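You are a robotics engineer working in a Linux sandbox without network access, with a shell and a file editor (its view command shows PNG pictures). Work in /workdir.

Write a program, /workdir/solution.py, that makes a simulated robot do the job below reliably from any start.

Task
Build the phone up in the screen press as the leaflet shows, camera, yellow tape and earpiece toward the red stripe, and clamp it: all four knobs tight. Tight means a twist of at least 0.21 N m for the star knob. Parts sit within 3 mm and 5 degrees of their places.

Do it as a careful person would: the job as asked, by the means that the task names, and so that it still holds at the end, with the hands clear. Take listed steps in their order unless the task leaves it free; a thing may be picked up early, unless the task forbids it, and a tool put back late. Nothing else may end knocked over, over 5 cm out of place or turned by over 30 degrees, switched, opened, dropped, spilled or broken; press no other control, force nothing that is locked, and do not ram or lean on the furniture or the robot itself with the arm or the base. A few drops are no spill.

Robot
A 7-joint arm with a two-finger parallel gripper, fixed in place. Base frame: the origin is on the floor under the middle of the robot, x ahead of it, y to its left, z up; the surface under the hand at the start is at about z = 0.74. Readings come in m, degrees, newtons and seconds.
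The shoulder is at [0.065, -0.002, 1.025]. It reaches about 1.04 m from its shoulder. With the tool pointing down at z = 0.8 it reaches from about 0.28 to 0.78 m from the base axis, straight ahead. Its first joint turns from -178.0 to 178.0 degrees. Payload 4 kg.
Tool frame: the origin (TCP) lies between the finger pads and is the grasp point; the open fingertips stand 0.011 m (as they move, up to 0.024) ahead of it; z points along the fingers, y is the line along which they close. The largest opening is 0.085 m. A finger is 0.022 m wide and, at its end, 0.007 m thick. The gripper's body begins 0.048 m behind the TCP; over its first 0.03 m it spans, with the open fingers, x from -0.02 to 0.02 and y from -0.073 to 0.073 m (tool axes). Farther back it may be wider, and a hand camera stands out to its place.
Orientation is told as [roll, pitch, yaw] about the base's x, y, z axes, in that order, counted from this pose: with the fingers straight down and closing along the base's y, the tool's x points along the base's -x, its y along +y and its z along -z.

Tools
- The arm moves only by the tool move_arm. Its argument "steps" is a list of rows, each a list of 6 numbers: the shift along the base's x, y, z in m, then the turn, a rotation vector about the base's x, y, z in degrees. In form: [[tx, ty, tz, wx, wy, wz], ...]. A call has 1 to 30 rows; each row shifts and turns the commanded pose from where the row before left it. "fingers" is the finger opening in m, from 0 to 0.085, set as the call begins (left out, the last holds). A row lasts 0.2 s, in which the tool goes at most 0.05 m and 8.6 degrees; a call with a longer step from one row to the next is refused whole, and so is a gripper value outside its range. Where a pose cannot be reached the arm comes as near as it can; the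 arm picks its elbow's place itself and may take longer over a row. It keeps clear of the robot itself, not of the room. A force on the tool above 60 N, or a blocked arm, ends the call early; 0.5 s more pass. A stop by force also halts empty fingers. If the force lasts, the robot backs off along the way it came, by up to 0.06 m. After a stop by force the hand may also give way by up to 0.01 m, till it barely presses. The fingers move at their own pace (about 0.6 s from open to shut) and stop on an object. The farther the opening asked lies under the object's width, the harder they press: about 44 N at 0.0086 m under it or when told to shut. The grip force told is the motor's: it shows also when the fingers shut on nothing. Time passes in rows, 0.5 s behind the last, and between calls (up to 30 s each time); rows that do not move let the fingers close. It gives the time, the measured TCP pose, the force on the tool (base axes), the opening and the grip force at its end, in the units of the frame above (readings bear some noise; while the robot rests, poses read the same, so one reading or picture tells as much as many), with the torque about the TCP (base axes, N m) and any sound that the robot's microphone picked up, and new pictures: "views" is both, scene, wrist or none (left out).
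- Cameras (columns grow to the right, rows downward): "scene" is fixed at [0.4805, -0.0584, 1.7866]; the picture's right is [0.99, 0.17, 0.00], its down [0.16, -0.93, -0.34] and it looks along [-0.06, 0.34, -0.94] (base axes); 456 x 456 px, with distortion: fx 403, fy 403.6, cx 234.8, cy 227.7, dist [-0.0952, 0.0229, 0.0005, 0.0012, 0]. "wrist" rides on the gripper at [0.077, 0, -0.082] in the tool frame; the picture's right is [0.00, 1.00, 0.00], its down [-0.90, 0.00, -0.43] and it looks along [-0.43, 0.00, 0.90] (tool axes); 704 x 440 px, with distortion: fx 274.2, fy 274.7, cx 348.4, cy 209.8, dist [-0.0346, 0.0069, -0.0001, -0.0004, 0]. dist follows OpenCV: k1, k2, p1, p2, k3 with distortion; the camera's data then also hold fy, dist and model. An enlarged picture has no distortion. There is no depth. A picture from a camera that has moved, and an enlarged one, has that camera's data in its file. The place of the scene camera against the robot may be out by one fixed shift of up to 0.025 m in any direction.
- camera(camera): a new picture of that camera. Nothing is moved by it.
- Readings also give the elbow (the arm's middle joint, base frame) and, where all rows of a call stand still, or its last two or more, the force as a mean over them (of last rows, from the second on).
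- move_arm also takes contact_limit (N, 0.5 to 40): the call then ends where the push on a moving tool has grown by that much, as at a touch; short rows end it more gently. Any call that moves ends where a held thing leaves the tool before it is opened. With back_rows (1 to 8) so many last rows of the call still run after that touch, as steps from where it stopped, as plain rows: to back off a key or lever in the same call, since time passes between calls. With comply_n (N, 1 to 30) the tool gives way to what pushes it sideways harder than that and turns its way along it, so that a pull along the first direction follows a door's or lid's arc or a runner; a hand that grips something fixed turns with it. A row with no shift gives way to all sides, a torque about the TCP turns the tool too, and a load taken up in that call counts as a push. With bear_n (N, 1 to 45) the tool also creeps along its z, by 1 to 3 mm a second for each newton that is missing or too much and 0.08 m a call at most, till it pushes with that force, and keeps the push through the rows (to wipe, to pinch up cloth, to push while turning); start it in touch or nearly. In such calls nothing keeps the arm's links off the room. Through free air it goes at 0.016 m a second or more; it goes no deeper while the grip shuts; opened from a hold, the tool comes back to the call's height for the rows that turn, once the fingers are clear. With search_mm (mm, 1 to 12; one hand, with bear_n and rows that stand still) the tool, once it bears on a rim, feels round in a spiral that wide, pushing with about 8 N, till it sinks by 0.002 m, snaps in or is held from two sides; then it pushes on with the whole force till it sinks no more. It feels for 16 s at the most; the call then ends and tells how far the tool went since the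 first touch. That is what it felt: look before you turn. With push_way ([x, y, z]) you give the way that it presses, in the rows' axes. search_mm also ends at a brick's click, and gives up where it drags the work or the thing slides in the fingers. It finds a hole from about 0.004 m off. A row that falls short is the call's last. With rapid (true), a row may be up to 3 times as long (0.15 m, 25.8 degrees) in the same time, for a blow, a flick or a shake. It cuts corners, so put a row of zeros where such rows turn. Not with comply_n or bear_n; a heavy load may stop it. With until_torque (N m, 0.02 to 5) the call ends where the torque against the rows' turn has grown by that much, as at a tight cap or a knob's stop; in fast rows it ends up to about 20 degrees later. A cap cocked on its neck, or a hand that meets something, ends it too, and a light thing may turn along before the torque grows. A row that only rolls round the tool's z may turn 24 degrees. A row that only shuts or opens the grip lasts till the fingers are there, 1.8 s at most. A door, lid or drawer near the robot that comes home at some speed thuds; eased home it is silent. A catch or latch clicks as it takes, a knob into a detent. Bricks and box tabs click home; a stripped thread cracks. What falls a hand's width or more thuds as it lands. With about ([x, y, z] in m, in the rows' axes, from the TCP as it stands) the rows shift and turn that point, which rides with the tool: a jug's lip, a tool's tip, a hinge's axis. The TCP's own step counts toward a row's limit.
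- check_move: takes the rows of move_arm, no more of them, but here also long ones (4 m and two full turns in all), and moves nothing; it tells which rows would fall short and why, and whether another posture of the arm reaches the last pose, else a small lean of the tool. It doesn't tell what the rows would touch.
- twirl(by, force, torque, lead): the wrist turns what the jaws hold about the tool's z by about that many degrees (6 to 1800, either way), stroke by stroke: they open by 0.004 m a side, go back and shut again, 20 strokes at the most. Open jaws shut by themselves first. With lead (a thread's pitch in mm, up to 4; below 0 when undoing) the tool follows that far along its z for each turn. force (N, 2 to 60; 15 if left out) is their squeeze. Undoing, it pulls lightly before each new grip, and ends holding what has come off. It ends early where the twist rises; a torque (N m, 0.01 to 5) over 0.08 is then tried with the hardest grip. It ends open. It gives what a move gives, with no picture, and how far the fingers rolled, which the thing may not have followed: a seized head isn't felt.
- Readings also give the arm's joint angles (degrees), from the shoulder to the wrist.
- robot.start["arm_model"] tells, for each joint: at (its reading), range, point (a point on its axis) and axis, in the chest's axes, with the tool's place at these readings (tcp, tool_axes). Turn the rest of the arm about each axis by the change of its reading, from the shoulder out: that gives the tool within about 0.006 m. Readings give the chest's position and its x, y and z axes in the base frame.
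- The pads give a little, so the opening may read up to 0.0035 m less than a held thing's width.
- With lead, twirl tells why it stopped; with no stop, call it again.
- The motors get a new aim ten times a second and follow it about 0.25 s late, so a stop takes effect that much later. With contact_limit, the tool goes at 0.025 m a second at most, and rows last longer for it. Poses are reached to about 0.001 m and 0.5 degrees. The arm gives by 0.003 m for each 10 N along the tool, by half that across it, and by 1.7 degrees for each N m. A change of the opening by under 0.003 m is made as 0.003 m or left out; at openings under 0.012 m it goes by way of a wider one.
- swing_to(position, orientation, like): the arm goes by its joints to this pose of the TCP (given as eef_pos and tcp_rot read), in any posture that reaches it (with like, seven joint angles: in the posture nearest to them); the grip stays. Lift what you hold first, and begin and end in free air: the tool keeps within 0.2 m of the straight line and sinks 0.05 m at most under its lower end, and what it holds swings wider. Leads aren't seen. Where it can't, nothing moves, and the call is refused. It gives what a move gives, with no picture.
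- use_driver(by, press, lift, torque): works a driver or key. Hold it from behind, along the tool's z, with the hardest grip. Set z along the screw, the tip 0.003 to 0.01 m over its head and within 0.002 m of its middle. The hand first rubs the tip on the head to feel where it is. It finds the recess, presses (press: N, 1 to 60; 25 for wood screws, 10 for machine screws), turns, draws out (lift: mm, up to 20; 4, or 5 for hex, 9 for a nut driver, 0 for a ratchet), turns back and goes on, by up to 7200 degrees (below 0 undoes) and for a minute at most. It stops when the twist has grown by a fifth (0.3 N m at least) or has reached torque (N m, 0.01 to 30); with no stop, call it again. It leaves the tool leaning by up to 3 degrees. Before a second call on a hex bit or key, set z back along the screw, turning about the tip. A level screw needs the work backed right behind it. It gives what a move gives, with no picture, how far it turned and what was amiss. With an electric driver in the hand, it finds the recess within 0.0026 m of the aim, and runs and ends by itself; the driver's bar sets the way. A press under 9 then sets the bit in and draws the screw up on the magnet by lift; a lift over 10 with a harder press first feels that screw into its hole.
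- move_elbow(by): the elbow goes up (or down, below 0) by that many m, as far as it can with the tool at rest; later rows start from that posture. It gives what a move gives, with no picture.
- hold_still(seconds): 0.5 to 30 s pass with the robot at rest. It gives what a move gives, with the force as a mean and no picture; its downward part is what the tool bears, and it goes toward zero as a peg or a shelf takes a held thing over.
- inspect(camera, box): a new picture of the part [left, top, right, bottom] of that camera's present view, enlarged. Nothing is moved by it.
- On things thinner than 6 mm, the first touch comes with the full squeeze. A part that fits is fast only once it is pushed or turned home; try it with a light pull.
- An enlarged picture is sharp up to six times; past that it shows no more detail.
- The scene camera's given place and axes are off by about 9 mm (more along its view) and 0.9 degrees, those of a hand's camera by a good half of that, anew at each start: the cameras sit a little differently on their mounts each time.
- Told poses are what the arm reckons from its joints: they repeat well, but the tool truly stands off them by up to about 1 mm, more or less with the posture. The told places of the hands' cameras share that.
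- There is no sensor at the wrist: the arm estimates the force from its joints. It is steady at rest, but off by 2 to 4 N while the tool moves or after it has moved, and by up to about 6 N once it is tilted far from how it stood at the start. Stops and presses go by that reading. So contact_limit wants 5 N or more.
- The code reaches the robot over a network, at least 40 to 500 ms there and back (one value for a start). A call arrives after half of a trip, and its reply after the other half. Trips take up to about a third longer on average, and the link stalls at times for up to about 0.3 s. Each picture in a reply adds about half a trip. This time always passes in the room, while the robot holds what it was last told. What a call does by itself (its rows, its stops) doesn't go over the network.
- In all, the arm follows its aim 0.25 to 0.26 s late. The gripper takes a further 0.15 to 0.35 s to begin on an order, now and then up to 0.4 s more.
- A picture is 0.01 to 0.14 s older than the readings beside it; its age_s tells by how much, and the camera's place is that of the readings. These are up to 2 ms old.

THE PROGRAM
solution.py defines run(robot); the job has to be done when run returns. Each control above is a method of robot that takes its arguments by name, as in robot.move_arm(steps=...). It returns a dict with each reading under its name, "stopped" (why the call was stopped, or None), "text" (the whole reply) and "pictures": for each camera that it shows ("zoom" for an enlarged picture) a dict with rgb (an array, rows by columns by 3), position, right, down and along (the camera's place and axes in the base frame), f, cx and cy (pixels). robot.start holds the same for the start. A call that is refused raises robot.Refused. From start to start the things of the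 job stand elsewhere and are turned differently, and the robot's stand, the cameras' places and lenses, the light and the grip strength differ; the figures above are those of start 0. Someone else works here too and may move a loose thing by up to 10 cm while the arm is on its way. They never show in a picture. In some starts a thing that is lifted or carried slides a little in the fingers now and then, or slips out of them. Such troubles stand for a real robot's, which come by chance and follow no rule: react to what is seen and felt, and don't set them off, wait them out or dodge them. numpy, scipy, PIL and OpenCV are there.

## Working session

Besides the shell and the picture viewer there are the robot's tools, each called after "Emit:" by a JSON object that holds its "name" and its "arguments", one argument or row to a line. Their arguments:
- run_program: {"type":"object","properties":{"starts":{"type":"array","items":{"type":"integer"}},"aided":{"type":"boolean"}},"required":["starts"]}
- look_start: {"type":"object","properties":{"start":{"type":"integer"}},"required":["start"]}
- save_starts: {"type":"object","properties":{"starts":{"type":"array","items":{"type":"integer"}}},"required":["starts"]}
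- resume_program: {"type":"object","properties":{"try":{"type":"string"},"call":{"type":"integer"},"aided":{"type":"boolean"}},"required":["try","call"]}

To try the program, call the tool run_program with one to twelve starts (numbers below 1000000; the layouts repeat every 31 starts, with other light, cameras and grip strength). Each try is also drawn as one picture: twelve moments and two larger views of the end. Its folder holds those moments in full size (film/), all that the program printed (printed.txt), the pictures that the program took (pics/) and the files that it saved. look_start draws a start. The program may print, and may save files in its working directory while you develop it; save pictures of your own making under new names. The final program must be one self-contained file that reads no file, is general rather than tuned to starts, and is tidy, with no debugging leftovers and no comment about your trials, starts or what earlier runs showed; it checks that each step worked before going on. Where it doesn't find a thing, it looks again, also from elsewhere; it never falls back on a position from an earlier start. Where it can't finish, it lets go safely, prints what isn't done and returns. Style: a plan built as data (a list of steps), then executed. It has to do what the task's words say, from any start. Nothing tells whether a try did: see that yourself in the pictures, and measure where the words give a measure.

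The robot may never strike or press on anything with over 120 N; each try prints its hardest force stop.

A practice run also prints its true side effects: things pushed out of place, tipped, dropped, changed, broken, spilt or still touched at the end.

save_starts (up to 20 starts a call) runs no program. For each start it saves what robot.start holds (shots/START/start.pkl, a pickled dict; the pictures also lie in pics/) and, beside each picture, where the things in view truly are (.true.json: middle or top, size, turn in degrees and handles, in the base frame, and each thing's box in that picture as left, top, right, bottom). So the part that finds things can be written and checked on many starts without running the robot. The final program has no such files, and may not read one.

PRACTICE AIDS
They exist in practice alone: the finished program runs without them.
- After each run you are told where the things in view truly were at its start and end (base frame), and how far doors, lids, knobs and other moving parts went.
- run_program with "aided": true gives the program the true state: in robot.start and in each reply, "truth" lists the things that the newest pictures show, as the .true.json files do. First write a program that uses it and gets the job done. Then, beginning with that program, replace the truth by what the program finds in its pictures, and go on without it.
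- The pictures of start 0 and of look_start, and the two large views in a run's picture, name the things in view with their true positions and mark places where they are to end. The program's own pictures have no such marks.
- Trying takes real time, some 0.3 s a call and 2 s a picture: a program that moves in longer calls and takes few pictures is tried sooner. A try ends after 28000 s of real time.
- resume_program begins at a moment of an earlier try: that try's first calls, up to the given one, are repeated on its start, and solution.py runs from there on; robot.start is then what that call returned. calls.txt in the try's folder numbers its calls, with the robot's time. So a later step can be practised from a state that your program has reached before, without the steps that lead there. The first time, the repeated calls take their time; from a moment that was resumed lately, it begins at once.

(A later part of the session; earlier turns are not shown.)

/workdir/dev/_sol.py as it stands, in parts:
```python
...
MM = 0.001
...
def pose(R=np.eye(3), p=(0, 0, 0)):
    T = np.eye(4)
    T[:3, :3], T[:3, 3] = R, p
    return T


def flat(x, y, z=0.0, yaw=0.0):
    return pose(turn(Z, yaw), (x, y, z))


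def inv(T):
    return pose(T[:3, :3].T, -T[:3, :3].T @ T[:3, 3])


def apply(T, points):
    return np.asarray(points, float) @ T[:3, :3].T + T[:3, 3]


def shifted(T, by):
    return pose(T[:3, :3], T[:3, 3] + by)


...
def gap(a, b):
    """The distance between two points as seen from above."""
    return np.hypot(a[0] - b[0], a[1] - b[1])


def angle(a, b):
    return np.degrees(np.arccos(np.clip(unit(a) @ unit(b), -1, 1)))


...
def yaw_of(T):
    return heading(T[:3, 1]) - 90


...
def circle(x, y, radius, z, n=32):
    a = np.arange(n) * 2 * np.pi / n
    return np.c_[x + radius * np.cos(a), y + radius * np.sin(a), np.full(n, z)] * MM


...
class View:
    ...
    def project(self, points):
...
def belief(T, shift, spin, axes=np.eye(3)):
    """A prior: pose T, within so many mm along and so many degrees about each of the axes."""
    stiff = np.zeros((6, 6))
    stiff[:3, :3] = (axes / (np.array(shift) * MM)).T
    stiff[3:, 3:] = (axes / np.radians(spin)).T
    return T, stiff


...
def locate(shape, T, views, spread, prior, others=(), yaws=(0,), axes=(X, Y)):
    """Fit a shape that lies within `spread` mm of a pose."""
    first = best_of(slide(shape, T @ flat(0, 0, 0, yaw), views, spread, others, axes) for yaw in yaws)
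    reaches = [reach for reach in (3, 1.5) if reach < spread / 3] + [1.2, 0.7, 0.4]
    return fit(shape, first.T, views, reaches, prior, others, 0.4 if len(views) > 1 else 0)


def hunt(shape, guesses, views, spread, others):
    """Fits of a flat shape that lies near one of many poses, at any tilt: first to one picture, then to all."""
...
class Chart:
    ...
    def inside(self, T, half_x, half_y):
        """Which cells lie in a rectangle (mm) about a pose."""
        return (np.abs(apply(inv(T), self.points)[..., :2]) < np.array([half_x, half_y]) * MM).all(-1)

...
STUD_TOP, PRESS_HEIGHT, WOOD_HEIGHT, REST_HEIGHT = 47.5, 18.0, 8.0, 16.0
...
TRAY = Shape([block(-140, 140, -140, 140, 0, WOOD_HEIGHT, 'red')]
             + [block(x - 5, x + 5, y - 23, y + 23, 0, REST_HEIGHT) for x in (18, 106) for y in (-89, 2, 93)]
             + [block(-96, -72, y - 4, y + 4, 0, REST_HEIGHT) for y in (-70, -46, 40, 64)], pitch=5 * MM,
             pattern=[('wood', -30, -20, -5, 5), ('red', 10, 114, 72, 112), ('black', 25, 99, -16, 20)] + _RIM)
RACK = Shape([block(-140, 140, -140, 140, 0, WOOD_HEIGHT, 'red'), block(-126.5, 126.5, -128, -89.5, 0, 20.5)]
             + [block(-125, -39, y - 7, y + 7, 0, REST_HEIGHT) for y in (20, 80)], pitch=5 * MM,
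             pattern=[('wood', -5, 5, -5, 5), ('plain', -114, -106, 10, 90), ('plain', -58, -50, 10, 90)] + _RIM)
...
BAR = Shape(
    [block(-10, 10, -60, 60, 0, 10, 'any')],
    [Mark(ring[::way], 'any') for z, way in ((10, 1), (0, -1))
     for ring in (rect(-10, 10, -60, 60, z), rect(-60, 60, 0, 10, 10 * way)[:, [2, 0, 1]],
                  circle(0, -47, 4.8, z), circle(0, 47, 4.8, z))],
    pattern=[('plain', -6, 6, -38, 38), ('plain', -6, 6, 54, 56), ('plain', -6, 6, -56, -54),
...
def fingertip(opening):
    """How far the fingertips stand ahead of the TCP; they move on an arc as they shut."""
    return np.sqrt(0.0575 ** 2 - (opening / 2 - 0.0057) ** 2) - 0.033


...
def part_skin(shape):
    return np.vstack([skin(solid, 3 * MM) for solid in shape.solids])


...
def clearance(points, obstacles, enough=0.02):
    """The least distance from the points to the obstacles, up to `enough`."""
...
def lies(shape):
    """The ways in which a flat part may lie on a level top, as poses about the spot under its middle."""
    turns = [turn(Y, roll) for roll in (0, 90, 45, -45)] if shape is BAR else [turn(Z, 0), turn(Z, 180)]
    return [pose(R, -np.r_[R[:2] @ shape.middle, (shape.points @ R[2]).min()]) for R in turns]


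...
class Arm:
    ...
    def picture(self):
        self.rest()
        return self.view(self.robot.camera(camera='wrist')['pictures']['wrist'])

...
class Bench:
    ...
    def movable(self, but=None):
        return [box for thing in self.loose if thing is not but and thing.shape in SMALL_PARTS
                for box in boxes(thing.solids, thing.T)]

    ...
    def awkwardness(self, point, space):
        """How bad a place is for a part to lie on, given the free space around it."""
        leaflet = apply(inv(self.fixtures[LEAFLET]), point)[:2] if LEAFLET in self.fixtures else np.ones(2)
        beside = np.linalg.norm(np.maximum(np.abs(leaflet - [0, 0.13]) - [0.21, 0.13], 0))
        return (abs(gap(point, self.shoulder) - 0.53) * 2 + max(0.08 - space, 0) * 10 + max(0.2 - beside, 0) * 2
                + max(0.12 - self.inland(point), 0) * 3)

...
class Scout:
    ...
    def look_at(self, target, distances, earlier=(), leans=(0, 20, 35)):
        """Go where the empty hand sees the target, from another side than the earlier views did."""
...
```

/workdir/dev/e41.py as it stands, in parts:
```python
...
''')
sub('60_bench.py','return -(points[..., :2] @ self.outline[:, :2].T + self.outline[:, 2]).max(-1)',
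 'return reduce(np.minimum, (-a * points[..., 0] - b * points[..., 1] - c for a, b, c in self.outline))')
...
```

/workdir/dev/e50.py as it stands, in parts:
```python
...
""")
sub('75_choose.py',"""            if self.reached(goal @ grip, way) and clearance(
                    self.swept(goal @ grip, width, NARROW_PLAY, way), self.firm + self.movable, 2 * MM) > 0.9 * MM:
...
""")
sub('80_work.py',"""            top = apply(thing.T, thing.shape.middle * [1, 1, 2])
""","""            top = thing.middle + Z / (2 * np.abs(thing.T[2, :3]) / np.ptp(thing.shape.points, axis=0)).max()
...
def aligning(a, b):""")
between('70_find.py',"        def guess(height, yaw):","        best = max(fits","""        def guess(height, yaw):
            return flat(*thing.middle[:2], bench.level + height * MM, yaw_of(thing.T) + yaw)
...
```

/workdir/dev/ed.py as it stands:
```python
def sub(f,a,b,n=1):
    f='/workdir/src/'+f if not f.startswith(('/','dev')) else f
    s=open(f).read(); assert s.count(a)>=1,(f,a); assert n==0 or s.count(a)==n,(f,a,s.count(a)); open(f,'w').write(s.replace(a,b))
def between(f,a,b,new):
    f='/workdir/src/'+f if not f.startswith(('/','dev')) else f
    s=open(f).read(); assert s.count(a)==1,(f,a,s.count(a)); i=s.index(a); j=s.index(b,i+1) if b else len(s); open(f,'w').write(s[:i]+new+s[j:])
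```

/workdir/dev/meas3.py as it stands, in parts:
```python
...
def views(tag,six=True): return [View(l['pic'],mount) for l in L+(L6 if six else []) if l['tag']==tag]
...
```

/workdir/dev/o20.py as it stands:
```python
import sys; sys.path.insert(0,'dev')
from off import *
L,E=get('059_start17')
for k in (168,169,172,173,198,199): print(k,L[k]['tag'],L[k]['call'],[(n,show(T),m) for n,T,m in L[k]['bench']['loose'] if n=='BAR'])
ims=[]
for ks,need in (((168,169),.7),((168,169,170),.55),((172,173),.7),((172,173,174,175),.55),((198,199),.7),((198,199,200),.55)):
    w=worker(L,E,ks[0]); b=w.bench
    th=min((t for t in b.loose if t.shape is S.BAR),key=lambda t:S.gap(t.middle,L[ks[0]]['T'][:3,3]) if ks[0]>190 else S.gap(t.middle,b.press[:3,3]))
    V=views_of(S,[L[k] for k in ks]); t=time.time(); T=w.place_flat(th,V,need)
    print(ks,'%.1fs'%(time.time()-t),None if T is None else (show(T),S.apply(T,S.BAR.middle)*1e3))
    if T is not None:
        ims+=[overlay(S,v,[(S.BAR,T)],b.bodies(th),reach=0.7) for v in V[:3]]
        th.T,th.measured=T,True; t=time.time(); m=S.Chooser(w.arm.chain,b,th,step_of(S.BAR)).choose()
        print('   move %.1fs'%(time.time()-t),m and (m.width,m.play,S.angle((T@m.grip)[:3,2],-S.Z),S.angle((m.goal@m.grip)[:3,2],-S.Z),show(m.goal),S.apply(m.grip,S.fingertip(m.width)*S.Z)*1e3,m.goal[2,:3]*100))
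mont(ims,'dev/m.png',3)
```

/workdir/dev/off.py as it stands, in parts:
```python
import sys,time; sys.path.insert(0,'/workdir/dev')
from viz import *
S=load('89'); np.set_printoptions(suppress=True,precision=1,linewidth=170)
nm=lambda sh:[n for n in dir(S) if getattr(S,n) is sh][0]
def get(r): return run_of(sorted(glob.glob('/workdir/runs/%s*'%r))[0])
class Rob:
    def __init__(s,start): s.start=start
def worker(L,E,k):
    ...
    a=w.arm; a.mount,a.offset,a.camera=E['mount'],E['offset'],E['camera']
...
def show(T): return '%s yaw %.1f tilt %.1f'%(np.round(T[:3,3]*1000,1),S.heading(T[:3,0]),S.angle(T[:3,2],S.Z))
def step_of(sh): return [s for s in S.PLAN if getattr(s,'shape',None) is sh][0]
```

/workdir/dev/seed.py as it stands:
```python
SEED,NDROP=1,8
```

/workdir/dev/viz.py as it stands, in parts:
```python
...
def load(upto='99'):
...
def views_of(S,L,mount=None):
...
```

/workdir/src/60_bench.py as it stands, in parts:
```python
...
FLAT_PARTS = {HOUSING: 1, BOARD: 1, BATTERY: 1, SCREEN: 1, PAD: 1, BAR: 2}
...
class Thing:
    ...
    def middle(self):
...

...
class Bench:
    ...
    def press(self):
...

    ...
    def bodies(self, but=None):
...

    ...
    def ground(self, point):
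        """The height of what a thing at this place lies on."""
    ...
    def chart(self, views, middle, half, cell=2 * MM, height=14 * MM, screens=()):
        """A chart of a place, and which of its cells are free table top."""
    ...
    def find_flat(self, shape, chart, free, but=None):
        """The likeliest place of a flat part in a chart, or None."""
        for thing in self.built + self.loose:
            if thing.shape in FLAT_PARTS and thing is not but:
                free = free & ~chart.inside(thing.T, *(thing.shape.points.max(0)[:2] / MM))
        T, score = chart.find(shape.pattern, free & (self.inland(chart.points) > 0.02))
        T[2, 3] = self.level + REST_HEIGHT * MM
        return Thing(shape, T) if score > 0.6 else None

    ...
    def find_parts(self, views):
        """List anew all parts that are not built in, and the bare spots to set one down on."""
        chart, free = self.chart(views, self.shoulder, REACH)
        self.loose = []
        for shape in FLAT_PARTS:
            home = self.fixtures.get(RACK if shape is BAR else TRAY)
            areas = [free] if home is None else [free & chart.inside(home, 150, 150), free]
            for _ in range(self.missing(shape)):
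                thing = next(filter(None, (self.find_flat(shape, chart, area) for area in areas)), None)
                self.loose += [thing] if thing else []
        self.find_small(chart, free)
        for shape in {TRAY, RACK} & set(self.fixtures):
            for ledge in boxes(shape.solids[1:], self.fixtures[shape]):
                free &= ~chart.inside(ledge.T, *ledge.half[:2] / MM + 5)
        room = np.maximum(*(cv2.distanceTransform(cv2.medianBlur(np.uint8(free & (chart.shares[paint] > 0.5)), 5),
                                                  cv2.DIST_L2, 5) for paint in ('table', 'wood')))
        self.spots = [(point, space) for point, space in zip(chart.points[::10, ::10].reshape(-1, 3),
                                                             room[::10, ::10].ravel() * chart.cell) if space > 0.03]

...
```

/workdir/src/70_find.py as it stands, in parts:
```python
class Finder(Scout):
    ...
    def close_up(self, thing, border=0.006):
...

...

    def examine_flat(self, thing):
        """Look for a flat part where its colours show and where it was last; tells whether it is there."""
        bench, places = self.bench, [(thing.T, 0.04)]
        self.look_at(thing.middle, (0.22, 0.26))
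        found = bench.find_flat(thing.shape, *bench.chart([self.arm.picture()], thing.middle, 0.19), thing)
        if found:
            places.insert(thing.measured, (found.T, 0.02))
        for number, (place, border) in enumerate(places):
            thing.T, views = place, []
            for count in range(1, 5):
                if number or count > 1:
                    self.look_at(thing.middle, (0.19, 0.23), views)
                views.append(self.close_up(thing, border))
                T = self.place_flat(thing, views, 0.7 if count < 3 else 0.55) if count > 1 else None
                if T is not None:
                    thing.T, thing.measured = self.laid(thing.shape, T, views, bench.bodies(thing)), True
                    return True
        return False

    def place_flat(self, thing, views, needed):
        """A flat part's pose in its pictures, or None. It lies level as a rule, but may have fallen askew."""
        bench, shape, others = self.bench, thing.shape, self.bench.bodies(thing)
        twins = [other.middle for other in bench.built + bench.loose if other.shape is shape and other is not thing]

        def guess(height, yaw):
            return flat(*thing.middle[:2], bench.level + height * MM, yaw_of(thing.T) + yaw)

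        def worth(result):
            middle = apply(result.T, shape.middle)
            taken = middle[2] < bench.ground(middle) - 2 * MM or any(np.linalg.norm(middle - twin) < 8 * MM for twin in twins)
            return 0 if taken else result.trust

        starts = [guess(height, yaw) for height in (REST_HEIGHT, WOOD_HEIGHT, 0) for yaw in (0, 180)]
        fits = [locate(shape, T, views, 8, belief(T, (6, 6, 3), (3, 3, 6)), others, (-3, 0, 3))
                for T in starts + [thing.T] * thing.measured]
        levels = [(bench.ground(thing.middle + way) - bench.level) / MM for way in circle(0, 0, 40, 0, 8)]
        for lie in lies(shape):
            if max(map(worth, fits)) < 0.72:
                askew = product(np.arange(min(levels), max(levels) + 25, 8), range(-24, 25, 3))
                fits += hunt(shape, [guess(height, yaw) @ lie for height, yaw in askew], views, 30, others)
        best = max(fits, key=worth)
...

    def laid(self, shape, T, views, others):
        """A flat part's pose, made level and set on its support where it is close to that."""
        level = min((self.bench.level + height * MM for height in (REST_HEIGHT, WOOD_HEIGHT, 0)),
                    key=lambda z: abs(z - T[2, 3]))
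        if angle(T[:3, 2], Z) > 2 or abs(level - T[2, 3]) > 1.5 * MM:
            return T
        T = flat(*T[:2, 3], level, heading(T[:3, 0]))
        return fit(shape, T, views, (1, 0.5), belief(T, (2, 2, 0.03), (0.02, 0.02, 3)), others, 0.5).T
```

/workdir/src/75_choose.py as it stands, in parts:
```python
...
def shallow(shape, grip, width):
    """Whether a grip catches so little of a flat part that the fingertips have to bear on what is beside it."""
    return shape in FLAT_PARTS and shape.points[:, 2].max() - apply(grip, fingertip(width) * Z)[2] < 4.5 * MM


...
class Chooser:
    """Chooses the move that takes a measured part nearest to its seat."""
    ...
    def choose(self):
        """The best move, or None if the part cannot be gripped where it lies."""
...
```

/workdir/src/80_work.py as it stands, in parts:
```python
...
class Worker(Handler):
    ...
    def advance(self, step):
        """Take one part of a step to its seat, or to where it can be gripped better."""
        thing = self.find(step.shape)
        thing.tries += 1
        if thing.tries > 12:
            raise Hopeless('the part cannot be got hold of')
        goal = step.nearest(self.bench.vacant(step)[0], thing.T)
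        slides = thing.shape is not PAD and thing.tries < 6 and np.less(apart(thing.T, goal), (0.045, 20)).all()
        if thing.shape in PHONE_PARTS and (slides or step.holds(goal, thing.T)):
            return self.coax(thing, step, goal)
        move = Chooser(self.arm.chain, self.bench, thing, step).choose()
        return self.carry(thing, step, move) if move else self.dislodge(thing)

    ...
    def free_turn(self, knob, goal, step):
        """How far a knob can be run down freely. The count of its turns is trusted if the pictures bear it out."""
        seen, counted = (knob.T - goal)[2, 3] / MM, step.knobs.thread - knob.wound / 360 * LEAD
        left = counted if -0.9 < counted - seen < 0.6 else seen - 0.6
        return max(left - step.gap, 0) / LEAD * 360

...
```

```bash
cd /workdir/dev && cat > e53.py <<'EOF'
from ed import *
sub('80_work.py',"left = counted if -0.9 < counted - seen < 0.6 else seen - 0.6","left = counted if abs(counted - seen) < 0.75 else seen - 0.45")
sub('75_choose.py',"""    return shape in FLAT_PARTS and shape.points[:, 2].max() - apply(grip, fingertip(width) * Z)[2] < 4.5 * MM
""","""    way = grip[:3, 2].round()
    return shape in FLAT_PARTS and ((apply(grip, fingertip(width) * Z) - shape.points) @ way).max() < 4.5 * MM
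""")
sub('60_bench.py',"""                free = free & ~chart.inside(thing.T, *(thing.shape.points.max(0)[:2] / MM))
        T, score""","""                free = free & ~chart.inside(thing.T, *(thing.shape.points.max(0)[:2] / MM + 7))
        for kind, place in self.duds:
            if kind is shape:
                free = free & ~chart.inside(pose(p=place), 25, 25)
        T, score""")
between('70_find.py',"    def examine_flat(self, thing):","    def laid(",'''    def examine_flat(self, thing):
        """Look for a flat part where its colours show, where it was last, and around there; tells whether it is seen."""
        bench, last = self.bench, thing.T
        self.look_at(thing.middle, (0.22, 0.26))
        found = bench.find_flat(thing.shape, *bench.chart([self.arm.picture()], thing.middle, 0.19), thing)
        places = [(last, 0.04)] + [(shifted(last, bench.press[:3, :3] @ way), 0.04) for way in circle(0, 0, 52, 0, 6)]
        if found:
            places.insert(thing.measured, (found.T, 0.02))
        for number, (place, border) in enumerate(places):
            thing.T, views = place, []
            for count in range(1, 5 if number < 2 else 4):
                if number or count > 1:
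                    self.look_at(thing.middle, (0.19, 0.23), views)
                views.append(self.close_up(thing, border))
                T = self.place_flat(thing, views, 0.7 if count < 3 else 0.55) if count > 1 else None
                if T is not None:
                    thing.T, thing.measured = self.laid(thing.shape, T, views, bench.bodies(thing)), True
                    return True
        thing.T = last
        return False

    def place_flat(self, thing, views, needed):
        """A flat part's pose in its pictures, or None. It lies level as a rule, but may have fallen askew."""
        bench, shape, others, firm = self.bench, thing.shape, self.bench.bodies(thing), self.bench.firm(thing)
        twins = [other.middle for other in bench.built + bench.loose if other.shape is shape and other is not thing]

        def guess(height, yaw):
            return flat(*thing.middle[:2], bench.level + height * MM, yaw_of(thing.T) + yaw)

        def worth(result):
            taken = any(np.linalg.norm(apply(result.T, shape.middle) - twin) < 8 * MM for twin in twins)
            return 0 if taken or clearance(apply(result.T, part_skin(shape)), firm) < -4.5 * MM else result.trust

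        starts = [guess(height, yaw) for height in (REST_HEIGHT, WOOD_HEIGHT, 0) for yaw in (0, 180)]
        fits = [locate(shape, T, views, 8, belief(T, (6, 6, 3), (3, 3, 6)), others, (-3, 0, 3))
                for T in starts + [thing.T] * thing.measured]
        levels = [(bench.ground(thing.middle + way) - bench.level) / MM for way in circle(0, 0, 40, 0, 8)]
        for lie in lies(shape):
            if max(map(worth, fits)) < 0.72:
                askew = product(np.arange(min(levels), max(levels) + 25, 8), range(-24, 25, 3))
                fits += hunt(shape, [guess(height, yaw) @ lie for height, yaw in askew], views, 30, others)
        best = max(fits, key=worth)
        return best.T if worth(best) > needed else None

''')
sub('80_work.py',"""        move = Chooser(self.arm.chain, self.bench, thing, step).choose()
""","""        move = thing.tries != 8 and Chooser(self.arm.chain, self.bench, thing, step).choose()
""")
EOF
python3 e53.py; cd ..; cat > dev/o26.py <<'EOF'
# recorded examine_flat cases, offline
import sys; sys.path.insert(0,'dev')
from off import *
ims=[]
for d in sys.argv[1:]:
  L,E=get(d)
  for n,l in enumerate(L):
    if 'case' not in l: continue
    c=l['case']; tr=np.array([t['centre'] for t in c['truth']]); groups=[]
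    for k in range(n+1,c['last']+1):
        bars=[T for s,T,m in L[k]['bench']['loose'] if s=='BAR']; key=np.array(bars).round(5).tobytes()
        if not groups or groups[-1][0]!=key: groups.append((key,[]))
        groups[-1][1].append(k)
    w0=worker(L,E,n); v0=views_of(S,[L[n]])[0]
    for _,ks in groups:
        V=views_of(S,[L[k] for k in ks])
        for cnt in range(2,len(ks)+1):
            w=worker(L,E,ks[0]); b=w.bench; th=min((t for t in b.loose if t.shape is S.BAR),key=lambda t:np.linalg.norm(V[0].project(t.middle)-V[0].size/2))
            t=time.time(); T=w.place_flat(th,V[:cnt],.7 if cnt<3 else .55)
            if T is not None: break
        off=np.hypot(*(tr-th.middle)[:,:2].T).min()*1e3
        if T is None: print(d,ks,'guess off %.0f'%off,None,'%.0fs'%(time.time()-t))
        else:
            m=S.apply(T,S.BAR.middle); e=(m-tr[np.linalg.norm(tr-m,axis=1).argmin()])*1e3; print(d,ks[:cnt],'guess off %.0f'%off,'err',e,'tilt %.0f'%S.angle(T[:3,2],S.Z),'WRONG' if abs(e).max()>2 else '',flush=True)
EOF
time python3 dev/o26.py 060; python3 dev/o20.py | tail -8
```

```text
060 [1, 2] guess off 4 err [0.9 0.3 0.2] tilt 0 
060 [7, 8] guess off 1 err [ 0.3 -0.5  0.3] tilt 0 
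060 [11, 12] guess off 21 err [0.3 0.4 0.2] tilt 78 
060 [16, 17, 18, 19] guess off 1 None 15s
060 [22, 23, 24, 25] guess off 6 None 16s
060 [26, 27, 28] guess off 10 None 13s
060 [31, 32, 33, 34] guess off 2 None 14s
060 [35, 36, 37, 38] guess off 14 None 14s
060 [41, 42] guess off 5 err [ 0.3 -0.3  0.2] tilt 0 
060 [47, 48] guess off 4 err [0.5 0.6 0.5] tilt 1 
060 [52, 53] guess off 1 err [-0.4  0.5  0.8] tilt 11 
060 [58, 59] guess off 2 err [0.6 0.3 0.8] tilt 1 
060 [62, 63] guess off 3 err [ 0.2 -0.1  0.2] tilt 2 
060 [67, 68] guess off 1 err [0.5 0.2 1.8] tilt 2 
060 [73, 74] guess off 4 err [ 0.2 -0.1  0.4] tilt 0 
060 [78, 79] guess off 2 err [0.9 0.3 1. ] tilt 2 
060 [83, 84] guess off 1 err [0.8 0.3 0.8] tilt 2 
060 [88, 89] guess off 1 err [0.8 0.5 1. ] tilt 2 
060 [93, 94] guess off 1 err [1.  0.5 1.2] tilt 2 
060 [98, 99] guess off 1 err [0.8 0.3 0.9] tilt 2 
060 [103, 104] guess off 1 err [1.  0.3 0.9] tilt 2 
060 [108, 109] guess off 1 err [ 1.4 -0.1  1. ] tilt 2 
060 [113, 114] guess off 2 err [ 1.5 -0.2  1.2] tilt 2 
060 [118, 119] guess off 2 err [ 1.6 -0.2  1.2] tilt 2 
060 [124, 125, 126, 127] guess off 56 None 15s
060 [128, 129] guess off 11 err [0.1 0.1 0.5] tilt 1 
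060 [150, 151, 152, 153, 154, 155, 156, 157] guess off 183 None 30s
060 [167, 168, 169, 170] guess off 182 None 18s
060 [171, 172, 173, 174] guess off 179 None 16s
060 [184, 185, 186, 187] guess off 344 None 17s
060 [188, 189, 190, 191] guess off 338 None 18s
Still running in the background as job /tmp/bash_jobs.1000/39fa0bb791a6 (pid 11529).
real	9m30.346s
user	9m58.048s
sys	0m26.466s
```

```bash
cd /workdir/dev && sleep 45; cat /tmp/bash_jobs.1000/39fa0bb791a6/stdout | tail -8; cat > e54.py <<'EOF'
from ed import *
sub('60_bench.py',"""        for kind, place in self.duds:
            if kind is shape:
                free = free & ~chart.inside(pose(p=place), 25, 25)
""","")
sub('60_bench.py',"""            home = self.fixtures.get(RACK if shape is BAR else TRAY)
            areas = [free] if home is None else [free & chart.inside(home, 150, 150), free]
""","""            home = self.fixtures.get(RACK if shape is BAR else TRAY)
            tried = np.any([chart.inside(pose(p=place), 25, 25) for kind, place in self.duds if kind is shape], 0)
            areas = [free & ~tried & (home is None or chart.inside(home, 150, 150)), free & ~tried, free]
""")
EOF
python3 e54.py; cd ..; python3 -c "
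import numpy as np; f=np.ones((2,2),bool); t=np.any([],0); print(f&~t&(True), (f&~t&True).dtype)"; dev/build.sh dev/rec.py dev/_state.py dev/seed.py dev/t12.py
```

```text
(168, 169) 7.2s ('[401.9 310.7 769.2] yaw 134.7 tilt 94.9', array([405.4, 307.1, 768.7]))
   move 0.4s (np.float64(0.01), 0.006, np.float64(4.932793717179712), np.float64(51.10615366982242), '[580.6  96.8 770.5] yaw -94.5 tilt 140.1', array([1.5, 0. , 5. ]), array([-62.8,  13.2, -76.7]))
(168, 169, 170) 8.2s ('[402.6 310.2 768.2] yaw -78.9 tilt 89.7', array([406.1, 306.6, 768.2]))
   move 0.2s (np.float64(0.01), 0.006, np.float64(0.3710175771233181), np.float64(51.10615366982242), '[580.6  96.8 770.5] yaw -94.5 tilt 140.1', array([1.5, 0. , 5. ]), array([-62.8,  13.2, -76.7]))
(172, 173) 14.0s None
(172, 173, 174, 175) 17.7s None
(198, 199) 12.4s None
(198, 199, 200) 14.4s None
[[ True  True]
 [ True  True]] bool
2579 solution.py
```

Emit:
{"name": "resume_program", "arguments": {
  "try": "059_start17",
  "call": 528,
  "aided": true
}}

```text
start 17: the program ran to its end; ended at 2667 s after 687 calls; force stops 0; side effects: none; picture: runs/061_start17/film.png
truly, at the start (base frame, m): gold phone housing middle [0.104, 0.428, 0.76], turned -44.0 degrees; blue logic board middle [0.019, 0.551, 0.758], turned -44.0 degrees; flat phone battery middle [0.095, 0.63, 0.758], turned -44.0 degrees; new phone screen middle [0.166, 0.493, 0.758], turned -44.0 degrees; orange pressure pad middle [0.229, 0.558, 0.76], turned -44.0 degrees; blue corner stop middle [0.338, 0.485, 0.751], turned -80.0 degrees; blue corner stop middle [0.239, 0.282, 0.751], turned -113.0 degrees; blue corner stop middle [0.479, 0.094, 0.754], turned -78.0 degrees; blue corner stop middle [0.614, -0.032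, 0.746], turned -144.0 degrees; clamp bar middle [0.482, 0.26, 0.761], turned -45.0 degrees; clamp bar middle [0.522, 0.221, 0.761], turned -45.0 degrees; yellow spacer middle [0.206, 0.349, 0.745], turned -83.0 degrees; yellow spacer middle [0.662, -0.009, 0.745], turned -18.0 degrees; yellow spacer middle [0.647, 0.278, 0.745], turned 58.0 degrees; yellow spacer middle [0.483, 0.332, 0.745], turned 137.0 degrees; star knob middle [0.453, 0.448, 0.75], turned -46.0 degrees
truly, at the end (base frame, m): gold phone housing middle [0.333, 0.361, 0.762], turned -45.0 degrees; new phone screen middle [0.332, 0.362, 0.768], turned -45.0 degrees; orange pressure pad middle [0.333, 0.364, 0.774], turned 135.0 degrees; blue corner stop middle [0.356, 0.297, 0.76], turned -134.0 degrees; blue corner stop middle [0.309, 0.425, 0.764], turned 45.0 degrees; blue corner stop middle [0.396, 0.338, 0.763], turned -45.0 degrees; blue corner stop middle [0.269, 0.384, 0.761], turned 135.0 degrees; clamp bar middle [0.309, 0.384, 0.783], turned 135.0 degrees; clamp bar middle [0.354, 0.338, 0.783], turned 135.0 degrees; yellow spacer middle [0.206, 0.349, 0.745], turned -83.0 degrees; yellow spacer middle [0.662, -0.009, 0.745], turned -18.0 degrees; yellow spacer middle [0.647, 0.278, 0.745], turned 58.0 degrees; yellow spacer middle [0.488, 0.327, 0.745], turned 132.0 degrees; star knob middle [0.453, 0.448, 0.75], turned -46.0 degrees; star knob middle [0.728, 0.237, 0.75], turned -34.0 degrees; star knob middle [0.718, 0.066, 0.75], turned 46.0 degrees
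```

```bash
cd /workdir; grep -v '^$' runs/061_start17/printed.txt | grep -vE '^ (sight|settle|lower|measure|look_after|let_go|regard #[0-9]+ p[0-9]+ 0.[89])' | sed 's/array//g; s/the commanded pose now lies.*got//; s/the force on the tool changed by as much as was asked//' | cut -c1-180 | head -120
```

```text
 examine_flat #536 p2 BAR True [482.9 260.3 756.6] yaw 135.0 tilt 0.0 0.95
   EST True [482.94 260.28 761.61] TRUE [(([482., 260., 761.]), -45.0), (([522., 221., 761.]), -45.0)]
 choose #537 p3 w20+12 0>0 seat
 pick #550 p5 op 20.0 grip 28
STRESS drop #551 u 0.96 [49.3 -2.8 63.6] yaw 5.9 tilt 3.4
clamp bars: stress; trying again
 examine_flat #577 p12 BAR True [369.5 322.5 778.4] yaw -39.5 tilt 0.3 0.54
   EST True [369.45 322.52 783.4 ] TRUE [(([369., 323., 783.]), 141.0), (([522., 221., 761.]), -45.0)]
 choose #578 p13 w20+12 0>0 seat
 pick #591 p15 op 20.0 grip 30
STRESS drop #592 u 0.62 [101.6  13.2  46.6] yaw 6.2 tilt 4.5
clamp bars: stress; trying again
 examine_flat #606 p18 BAR True [434.  275.4 740.6] yaw 137.1 tilt 0.0 0.97
   EST True [434.02 275.42 745.61] TRUE [(([434., 275., 745.]), -43.0), (([522., 221., 761.]), -45.0)]
 choose #607 p19 none
   #612 move_arm {'contact_limit': 5} -> stopped in row 9: ;  [433.8 275.7 773.8] F [-1.6, 0.0, 1.5] M [-0.21, -0.24, 0.12] op 0.0  
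   #613 move_arm {'bear_n': 6} -> None [415.8 257.  773.8] F [2.3, 1.9, 6.0] M [-0.21, 0.25, 0.01] op 0.0  
 dislodge #614 p19 
 examine_flat #623 p22 BAR True [417.1 257.5 740.6] yaw -42.9 tilt 0.0 0.97
   EST True [417.12 257.46 745.61] TRUE [(([417., 257., 745.]), -43.0), (([522., 221., 761.]), -45.0)]
 choose #624 p23 none
   #629 move_arm {'contact_limit': 5} -> stopped in row 8: ;  [416.3 257.5 773.7] F [-0.4, 0.6, 2.2] M [-0.24, -0.11, 0.08] op 0.0  
   #630 move_arm {'bear_n': 6} -> None [437.8 278.5 773.9] F [0.1, 0.2, 5.1] M [0.04, -0.28, 0.05] op 0.0  
 dislodge #631 p23 
 examine_flat #640 p26 BAR True [438.3 278.1 740.6] yaw -42.8 tilt 0.0 0.98
   EST True [438.29 278.09 745.61] TRUE [(([438., 278., 745.]), -43.0), (([522., 221., 761.]), -45.0)]
 choose #641 p27 none
   #646 move_arm {'contact_limit': 5} -> stopped in row 9: ;  [437.5 277.7 773.7] F [1.1, -0.1, 1.1] M [-0.23, 0.1, 0.04] op 0.0  
   #647 move_arm {'bear_n': 6} -> None [420.8 260.7 773.8] F [2.4, 1.8, 5.4] M [-0.22, 0.28, 0.04] op 0.0  
 dislodge #648 p27 
 examine_flat #657 p30 BAR True [420.9 260.7 740.6] yaw -42.9 tilt 0.0 0.95
   EST True [420.89 260.71 745.61] TRUE [(([421., 261., 745.]), -43.0), (([522., 221., 761.]), -45.0)]
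 choose #658 p31 none
   #663 move_arm {'contact_limit': 5} -> stopped in row 7: ;  [420.3 260.2 773.8] F [1.9, -1.7, 1.8] M [0.08, 0.25, 0.2] op 0.0  
   #664 move_arm {'bear_n': 6} -> None [402.2 242.4 773.9] F [3.4, 1.0, 6.4] M [0.0, 0.33, 0.1] op 0.0  
 dislodge #665 p31 
 examine_flat #674 p34 BAR True [522.5 220.6 756.6] yaw -45.0 tilt 0.0 0.97
   EST True [522.5  220.56 761.61] TRUE [(([402., 243., 745.]), -43.0), (([522., 221., 761.]), -45.0)]
 choose #675 p35 w20+12 0>0 seat
 pick #688 p37 op 20.0 grip 29
STRESS drop #689 u 0.54 [115.6  13.9  43.8] yaw -9.8 tilt 1.5
clamp bars: stress; trying again
 examine_flat #727 p48 BAR True [437.7 278.6 751.3] yaw -55.3 tilt 7.5 0.25
   EST True [438.08 278.1  756.22] TRUE [(([402., 243., 745.]), -43.0), (([438., 278., 755.]), -55.0)]
 choose #728 p49 w20+12 8>0 seat
 regard #739 p51 0.69 [ 0.07  0.27 -0.    0.    0.01  0.  ]
 pick #741 p51 op 20.3 grip 29
STRESS drop #742 u 0.56 [131.    4.8  43.8] yaw 157.1 tilt 2.0
clamp bars: stress; trying again
 examine_flat #768 p58 BAR True [432.5 264.4 750.8] yaw 117.6 tilt 0.3 0.82
   EST True [432.5  264.38 755.8 ] TRUE [(([402., 243., 745.]), -43.0), (([432., 264., 755.]), 118.0)]
 choose #769 p59 w20+12 0>0 seat
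   #776 move_arm {'contact_limit': 8} -> stopped in row 7: ;  [432.2 264.  779.1] F [0.3, 0.1, 0.5] M [0.0, 0.05, 0.03] op 31.9  
clamp bars: the fingers met something on their way to the part; trying again
 examine_flat #786 p63 BAR True [432.4 264.7 750.9] yaw 117.6 tilt 2.2 0.73
   EST True [432.52 264.56 755.92] TRUE [(([402., 243., 745.]), -43.0), (([432., 264., 755.]), 118.0)]
 choose #787 p64 w20+6 2>0 seat
 pick #800 p66 op 20.0 grip 27
STRESS drop #801 u 0.97 [18.5 11.4 65.1] yaw 172.8 tilt 8.5
clamp bars: stress; trying again
 examine_flat #815 p69 BAR True [454.  295.6 750.8] yaw 137.0 tilt 0.2 0.48
   EST True [454.06 295.55 755.78] TRUE [(([403., 242., 745.]), -44.0), (([454., 296., 755.]), 137.0)]
 choose #816 p70 w20+12 0>0 seat
 pick #829 p72 op 20.0 grip 29
 inspect #863 p81 True
 examine_flat #870 p84 BAR True [403.8 242.  740.6] yaw 136.0 tilt 0.0 0.93
   EST True [403.84 242.02 745.61] TRUE [(([403., 242., 745.]), -44.0), (([355., 338., 783.]), 135.0)]
 choose #871 p85 none
   #876 move_arm {'contact_limit': 5} -> stopped in row 8: ;  [403.2 242.2 774. ] F [0.3, -0.7, 2.3] M [0.05, 0.0, -0.03] op 0.0  
   #877 move_arm {'bear_n': 6} -> None [423.4 262.  773.8] F [-0.4, -1.9, 5.3] M [-0.05, -0.22, -0.21] op 0.0  
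 dislodge #878 p85 
 examine_flat #887 p88 BAR True [421.9 259.7 740.6] yaw -44.1 tilt 0.0 0.90
   EST True [421.85 259.68 745.61] TRUE [(([421., 260., 745.]), -44.0), (([355., 338., 783.]), 135.0)]
 choose #888 p89 none
   #893 move_arm {'contact_limit': 5} -> stopped in row 9: ;  [421.3 260.  774. ] F [-1.0, 1.3, 0.0] M [-0.32, -0.22, -0.08] op 0.0  
   #894 move_arm {'bear_n': 6} -> None [403.6 241.3 773.7] F [3.0, 0.6, 6.1] M [-0.11, 0.35, -0.18] op 0.0  
 dislodge #895 p89 
 examine_flat #904 p92 BAR True [405.6 239.8 739.3] yaw -44.1 tilt 11.5 0.43
   EST True [404.85 240.47 744.24] TRUE [(([403., 241., 745.]), -44.0), (([355., 338., 783.]), 135.0)]
 choose #905 p93 w20+4 11>0 seat
 pick #919 p95 op 20.3 grip 30
STRESS drop #920 u 0.60 [55.8  1.6 68.5] yaw 1.4 tilt 7.9
clamp bars: stress; trying again
 examine_flat #934 p98 BAR True [435.  246.9 748.6] yaw 135.7 tilt 0.0 0.96
   EST True [435.   246.91 753.61] TRUE [(([435., 247., 753.]), -44.0), (([355., 338., 783.]), 135.0)]
 choose #935 p99 w20+12 0>0 seat
 pick #948 p101 op 20.0 grip 28
STRESS drop #950 u 0.86 [-1.5  5.2 62.2] yaw -179.8 tilt 3.9
 inspect #972 p109 None
clamp bars: the part does not sit in its seat; trying again
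 examine_flat #991 p116 BAR True [337.9 362.8 778.6] yaw 134.7 tilt 0.8 0.90
   EST True [337.87 362.82 783.57] TRUE [(([337., 363., 783.]), -45.0), (([355., 338., 783.]), 135.0)]
 choose #992 p117 none
   #997 move_arm {'contact_limit': 5} -> stopped in row 9: ;  [337.5 362.6 812. ] F [-0.4, -0.1, 0.8] M [-0.04, -0.1, -0.12] op 0.0  
   #998 move_arm {'bear_n': 6} -> None [350.6 385.1 811.5] F [-1.4, -4.9, 5.8] M [-0.23, 0.16, -0.24] op 0.0  
 dislodge #999 p117 
 examine_flat #1020 p124 BAR True [339.4 365.  778.3] yaw 134.6 tilt 0.4 0.92
   EST True [339.34 365.02 783.3 ] TRUE [(([339., 365., 783.]), -45.0), (([354., 338., 783.]), 135.0)]
 choose #1021 p125 none
   #1026 move_arm {'contact_limit': 5} -> stopped in row 9: ;  [338.5 364.9 812. ] F [-0.9, -0.5, 1.4] M [-0.29, -0.06, -0.19] op 0.0  
   #1027 move_arm {'bear_n': 6} -> None [352.2 387.4 811.4] F [-0.7, -4.4, 5.3] M [-0.12, 0.05, -0.23] op 0.0  
 dislodge #1028 p125 
 examine_flat #1049 p132 BAR True [340.  365.3 778.8] yaw 134.4 tilt 2.4 0.26
   EST True [339.89 365.44 783.76] TRUE [(([339., 365., 783.]), -46.0), (([354., 338., 783.]), 135.0)]
 choose #1050 p133 w20+4 2>0 seat
 pick #1064 p135 op 20.0 grip 29
STRESS drop #1066 u 0.82 [ 2.2  1.2 64.5] yaw -4.5 tilt 6.8
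 inspect #1088 p143 None
clamp bars: the part does not sit in its seat; trying again
 examine_flat #1107 p150 BAR True [338.9 357.4 778.6] yaw -48.4 tilt 1.0 0.20
   EST True [338.89 357.45 783.63] TRUE [(([338., 357., 783.]), 132.0), (([354., 338., 783.]), 135.0)]
 choose #1108 p151 none
   #1113 move_arm {'contact_limit': 5} -> stopped in row 10: ;  [338.2 357.4 811.8] F [-0.7, 1.6, 0.8] M [-0.58, -0.02, -0.08] op 0.0  
   #1114 move_arm {'bear_n': 6} -> None [346.  382.3 811.6] F [-0.4, -3.4, 6.6] M [-0.47, -0.19, -0.29] op 0.0  
 dislodge #1115 p151 
 examine_flat #1136 p158 BAR True [341.  365.4 778.2] yaw -47.4 tilt 0.6 0.41
   EST True [341.06 365.33 783.16] TRUE [(([341., 365., 783.]), 133.0), (([354., 338., 783.]), 134.0)]
 choose #1137 p159 none
   #1142 move_arm {'contact_limit': 5} -> stopped in row 8: ;  [340.7 365.2 811.9] F [0.7, -1.3, 0.7] M [-0.1, 0.0, -0.06] op 0.0  
   #1143 move_arm {'bear_n': 6} -> None [353.9 388.  811.4] F [-2.0, -4.9, 6.9] M [-0.34, -0.1, -0.16] op 0.0  
```

```bash
cd /workdir && cat > dev/k13.py <<'EOF'
# changes of built parts in an aided run
import pickle,sys,glob,numpy as np
np.set_printoptions(suppress=True,precision=1,linewidth=200)
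E=pickle.load(open(sorted(glob.glob('/workdir/runs/%s*'%sys.argv[1]))[0]+'/extra.pkl','rb')); P=E['bench']['fixtures']['PRESS']; last={}
for c,n,k,o in E['reads']:
    for t in o.get('truth') or []:
        p=(np.array(t['centre'])-P[:3,3])@P[:3,:3]*1e3
        if abs(p[0])<95 and abs(p[1])<66 and any(w in t['name'] for w in ('stop','pad','housing','screen')):
            key=t['name'].split()[-1]+(str(np.sign(p[:2])) if 'stop' in t['name'] else '')
            if key not in last or abs(p-last[key]).max()>1.3: print(c,key,p,t['yaw']); last[key]=p
EOF
python3 dev/k13.py 061; python3 dev/k13.py 060;  grep -v '^$' runs/061_start17/printed.txt | grep -vE '^ (sight|settle|lower|measure|look_after|let_go|regard #[0-9]+ p[0-9]+ 0.[89])' | sed 's/array//g; s/the commanded pose now lies.*got//; s/the force on the tool changed by as much as was asked//' | cut -c1-180 | tail -n +121
```

```text
529 housing [ 0.5 -0.3  3.4] -45.0
529 screen [-0.2  0.4  9.4] -45.0
529 pad [-0.2 -1.  15.4] 135.0
529 stop[ 1. -1.] [ 61.4 -28.5   1.4] -134.0
529 stop[-1.  1.] [-61.7  27.9   1.4] 45.0
529 stop[1. 1.] [59.9 28.   1.4] -45.0
529 stop[-1. -1.] [-61.7 -28.6   1.4] 134.0
921 screen [-1.6  0.4  9.4] -45.0
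921 pad [-1.6 -1.  15.4] 135.0
998 screen [-2.3  2.5  8.4] -45.0
998 pad [-1.6  3.2 14.4] 135.0
998 stop[-1.  1.] [-61.7  29.3   4.4] 45.0
998 stop[1. 1.] [60.6 28.7  3.4] -47.0
999 screen [-1.6  0.4  9.4] -45.0
999 pad [-2.3  1.1 15.4] 135.0
999 stop[-1.  1.] [-61.7  27.9   3.4] 45.0
1027 screen [-1.6  1.8  8.4] -45.0
1027 pad [-2.3  3.9 14.4] 135.0
1027 stop[-1.  1.] [-61.7  29.3   4.4] 45.0
1028 screen [-1.6  0.4  9.4] -45.0
1028 pad [-1.6  1.8 15.4] 135.0
1114 pad [-3.   3.2 14.4] 135.0
1114 stop[-1.  1.] [-63.1  29.3   5.4] 44.0
1114 stop[-1. -1.] [-62.4 -27.9   3.4] 136.0
1143 housing [-0.9  1.1  3.4] -45.0
529 housing [ 0.5 -0.3  3.4] -45.0
529 screen [-0.2  0.4  9.4] -45.0
529 pad [-0.2 -1.  15.4] 135.0
529 stop[ 1. -1.] [ 61.4 -28.5   1.4] -134.0
529 stop[-1.  1.] [-61.7  27.9   1.4] 45.0
529 stop[1. 1.] [59.9 28.   1.4] -45.0
529 stop[-1. -1.] [-61.7 -28.6   1.4] 134.0
 dislodge #1144 p159 
 examine_flat #1165 p166 BAR True [341.4 366.1 778.5] yaw -47.3 tilt 0.5 0.35
   EST True [341.42 366.12 783.46] TRUE [(([341., 366., 783.]), 133.0), (([354., 338., 783.]), 135.0)]
 choose #1166 p167 w20+4 1>0 seat
 regard #1178 p169 0.76 [-0.23 -0.14  0.   -0.    0.03  0.  ]
 pick #1180 p169 op 20.0 grip 28
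 inspect #1215 p178 True
DONE
t 2666.3 real 1071.3603947162628
```

```bash
cd /workdir && cat > dev/o27.py <<'EOF'
import sys; sys.path.insert(0,'dev')
from off import *
L,E=get('061'); MM=1e-3
for k in (19,23,31):
    w=worker(L,E,k); b=w.bench; th=min((t for t in b.loose if t.shape is S.BAR),key=lambda t:t.T[2,3]); T0=th.T
    print(k,show(S.inv(b.press)@T0),'rack',show(S.inv(b.press)@b.fixtures[S.RACK]),[(nm(t.shape),S.apply(S.inv(b.press),t.middle)[:2]*1e3) for t in b.loose if S.gap(t.middle,th.middle)<.13 and t is not th])
    body=S.apply(T0,S.part_skin(S.BAR)); body=body[body[:,2]>body[:,2].min()+2*MM]
    tall=[x for x in b.firm(th)+b.movable(th) if x.T[2,3]+x.half[2]>body[:,2].min()]; now=S.clearance(body,tall)
    for r in (28,8):
      for way in S.circle(0,0,r,0,12)@b.press[:3,:3].T:
        jam=now-min(S.clearance(body+s*way,tall) for s in (.15,.4,.7)); end=S.clearance(body+way,tall,.08)
        if end<-1*MM: continue
        th.T=S.shifted(T0,way); t=time.time(); m=S.Chooser(w.arm.chain,b,th,step_of(S.BAR)).choose()
        print('  ',b.press[:3,:3].T@way*1e3,'now %.1f jam %.1f end %.1f awk %.2f'%(now*1e3,jam*1e3,end*1e3,b.awkwardness(th.middle,end)),m and (m.play,S.apply(m.grip,S.fingertip(m.width)*S.Z)*1e3),'%.1fs'%(time.time()-t))
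EOF
time python3 dev/o27.py
```

```text
19 [131.7  11.4 -18. ] yaw -177.9 tilt 0.0 rack [290.4 -15.2 -17.9] yaw 0.1 tilt 0.0 [('BAR', array([233.1,  34.5])), ('SPACER', array([125.4,  85.8]))]
   [ -0. -28.   0.] now 2.6 jam -1.4 end 3.7 awk 0.95 None 1.7s
   [-4.  -6.9  0. ] now 2.6 jam 0.8 end 0.5 awk 0.94 (0.006, array([  0., -26.,   1.])) 0.5s
   [-0. -8.  0.] now 2.6 jam -1.2 end 4.5 awk 0.90 None 1.4s
   [ 4.  -6.9  0. ] now 2.6 jam -1.0 end 2.4 awk 0.92 None 1.4s
   [ 6.9 -4.   0. ] now 2.6 jam 1.0 end -0.5 awk 0.95 None 1.5s
23 [132.5 -13.2 -18. ] yaw 2.2 tilt 0.0 rack [290.4 -15.2 -17.9] yaw 0.1 tilt 0.0 [('BAR', array([233.1,  34.5])), ('SPACER', array([125.4,  85.8]))]
   [ 0. 28. -0.] now 4.6 jam -0.1 end -0.7 awk 0.95 None 1.4s
   [ -0. -28.   0.] now 4.6 jam 0.8 end 3.5 awk 1.00 None 1.5s
   [ 4.   6.9 -0. ] now 4.6 jam 1.7 end 1.6 awk 0.95 None 1.5s
   [ 0.  8. -0.] now 4.6 jam -0.0 end 4.9 awk 0.91 None 1.5s
   [-4.   6.9 -0. ] now 4.6 jam 2.6 end 0.9 awk 0.96 (0.006, array([ 0., 40.,  1.])) 0.8s
   [-4.  -6.9  0. ] now 4.6 jam 3.0 end 0.4 awk 0.99 (0.004, array([ 0., -6.,  6.])) 0.5s
   [-0. -8.  0.] now 4.6 jam 0.2 end 4.2 awk 0.95 None 1.5s
   [ 4.  -6.9  0. ] now 4.6 jam 1.7 end 1.6 awk 0.98 None 1.6s
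31 [132.9  -8.3 -18. ] yaw 2.2 tilt 0.0 rack [290.4 -15.2 -17.9] yaw 0.1 tilt 0.0 [('BAR', array([233.1,  34.5])), ('SPACER', array([125.4,  85.8]))]
   [ -0. -28.   0.] now 5.2 jam 0.8 end 4.1 awk 0.98 None 1.6s
   [ 4.   6.9 -0. ] now 5.2 jam 2.7 end 1.3 awk 0.94 None 1.5s
   [ 0.  8. -0.] now 5.2 jam 0.0 end 5.3 awk 0.90 None 1.5s
   [-4.   6.9 -0. ] now 5.2 jam 2.7 end 1.4 awk 0.94 (0.006, array([ 0., 40.,  1.])) 0.7s
   [-4.  -6.9  0. ] now 5.2 jam 3.0 end 0.9 awk 0.98 (0.004, array([  0., -14.,   6.])) 0.6s
   [-0. -8.  0.] now 5.2 jam 0.2 end 4.8 awk 0.94 None 1.5s
   [ 4.  -6.9  0. ] now 5.2 jam 2.7 end 1.3 awk 0.97 None 1.5s
real	0m26.712s
user	0m26.755s
sys	0m0.100s
```

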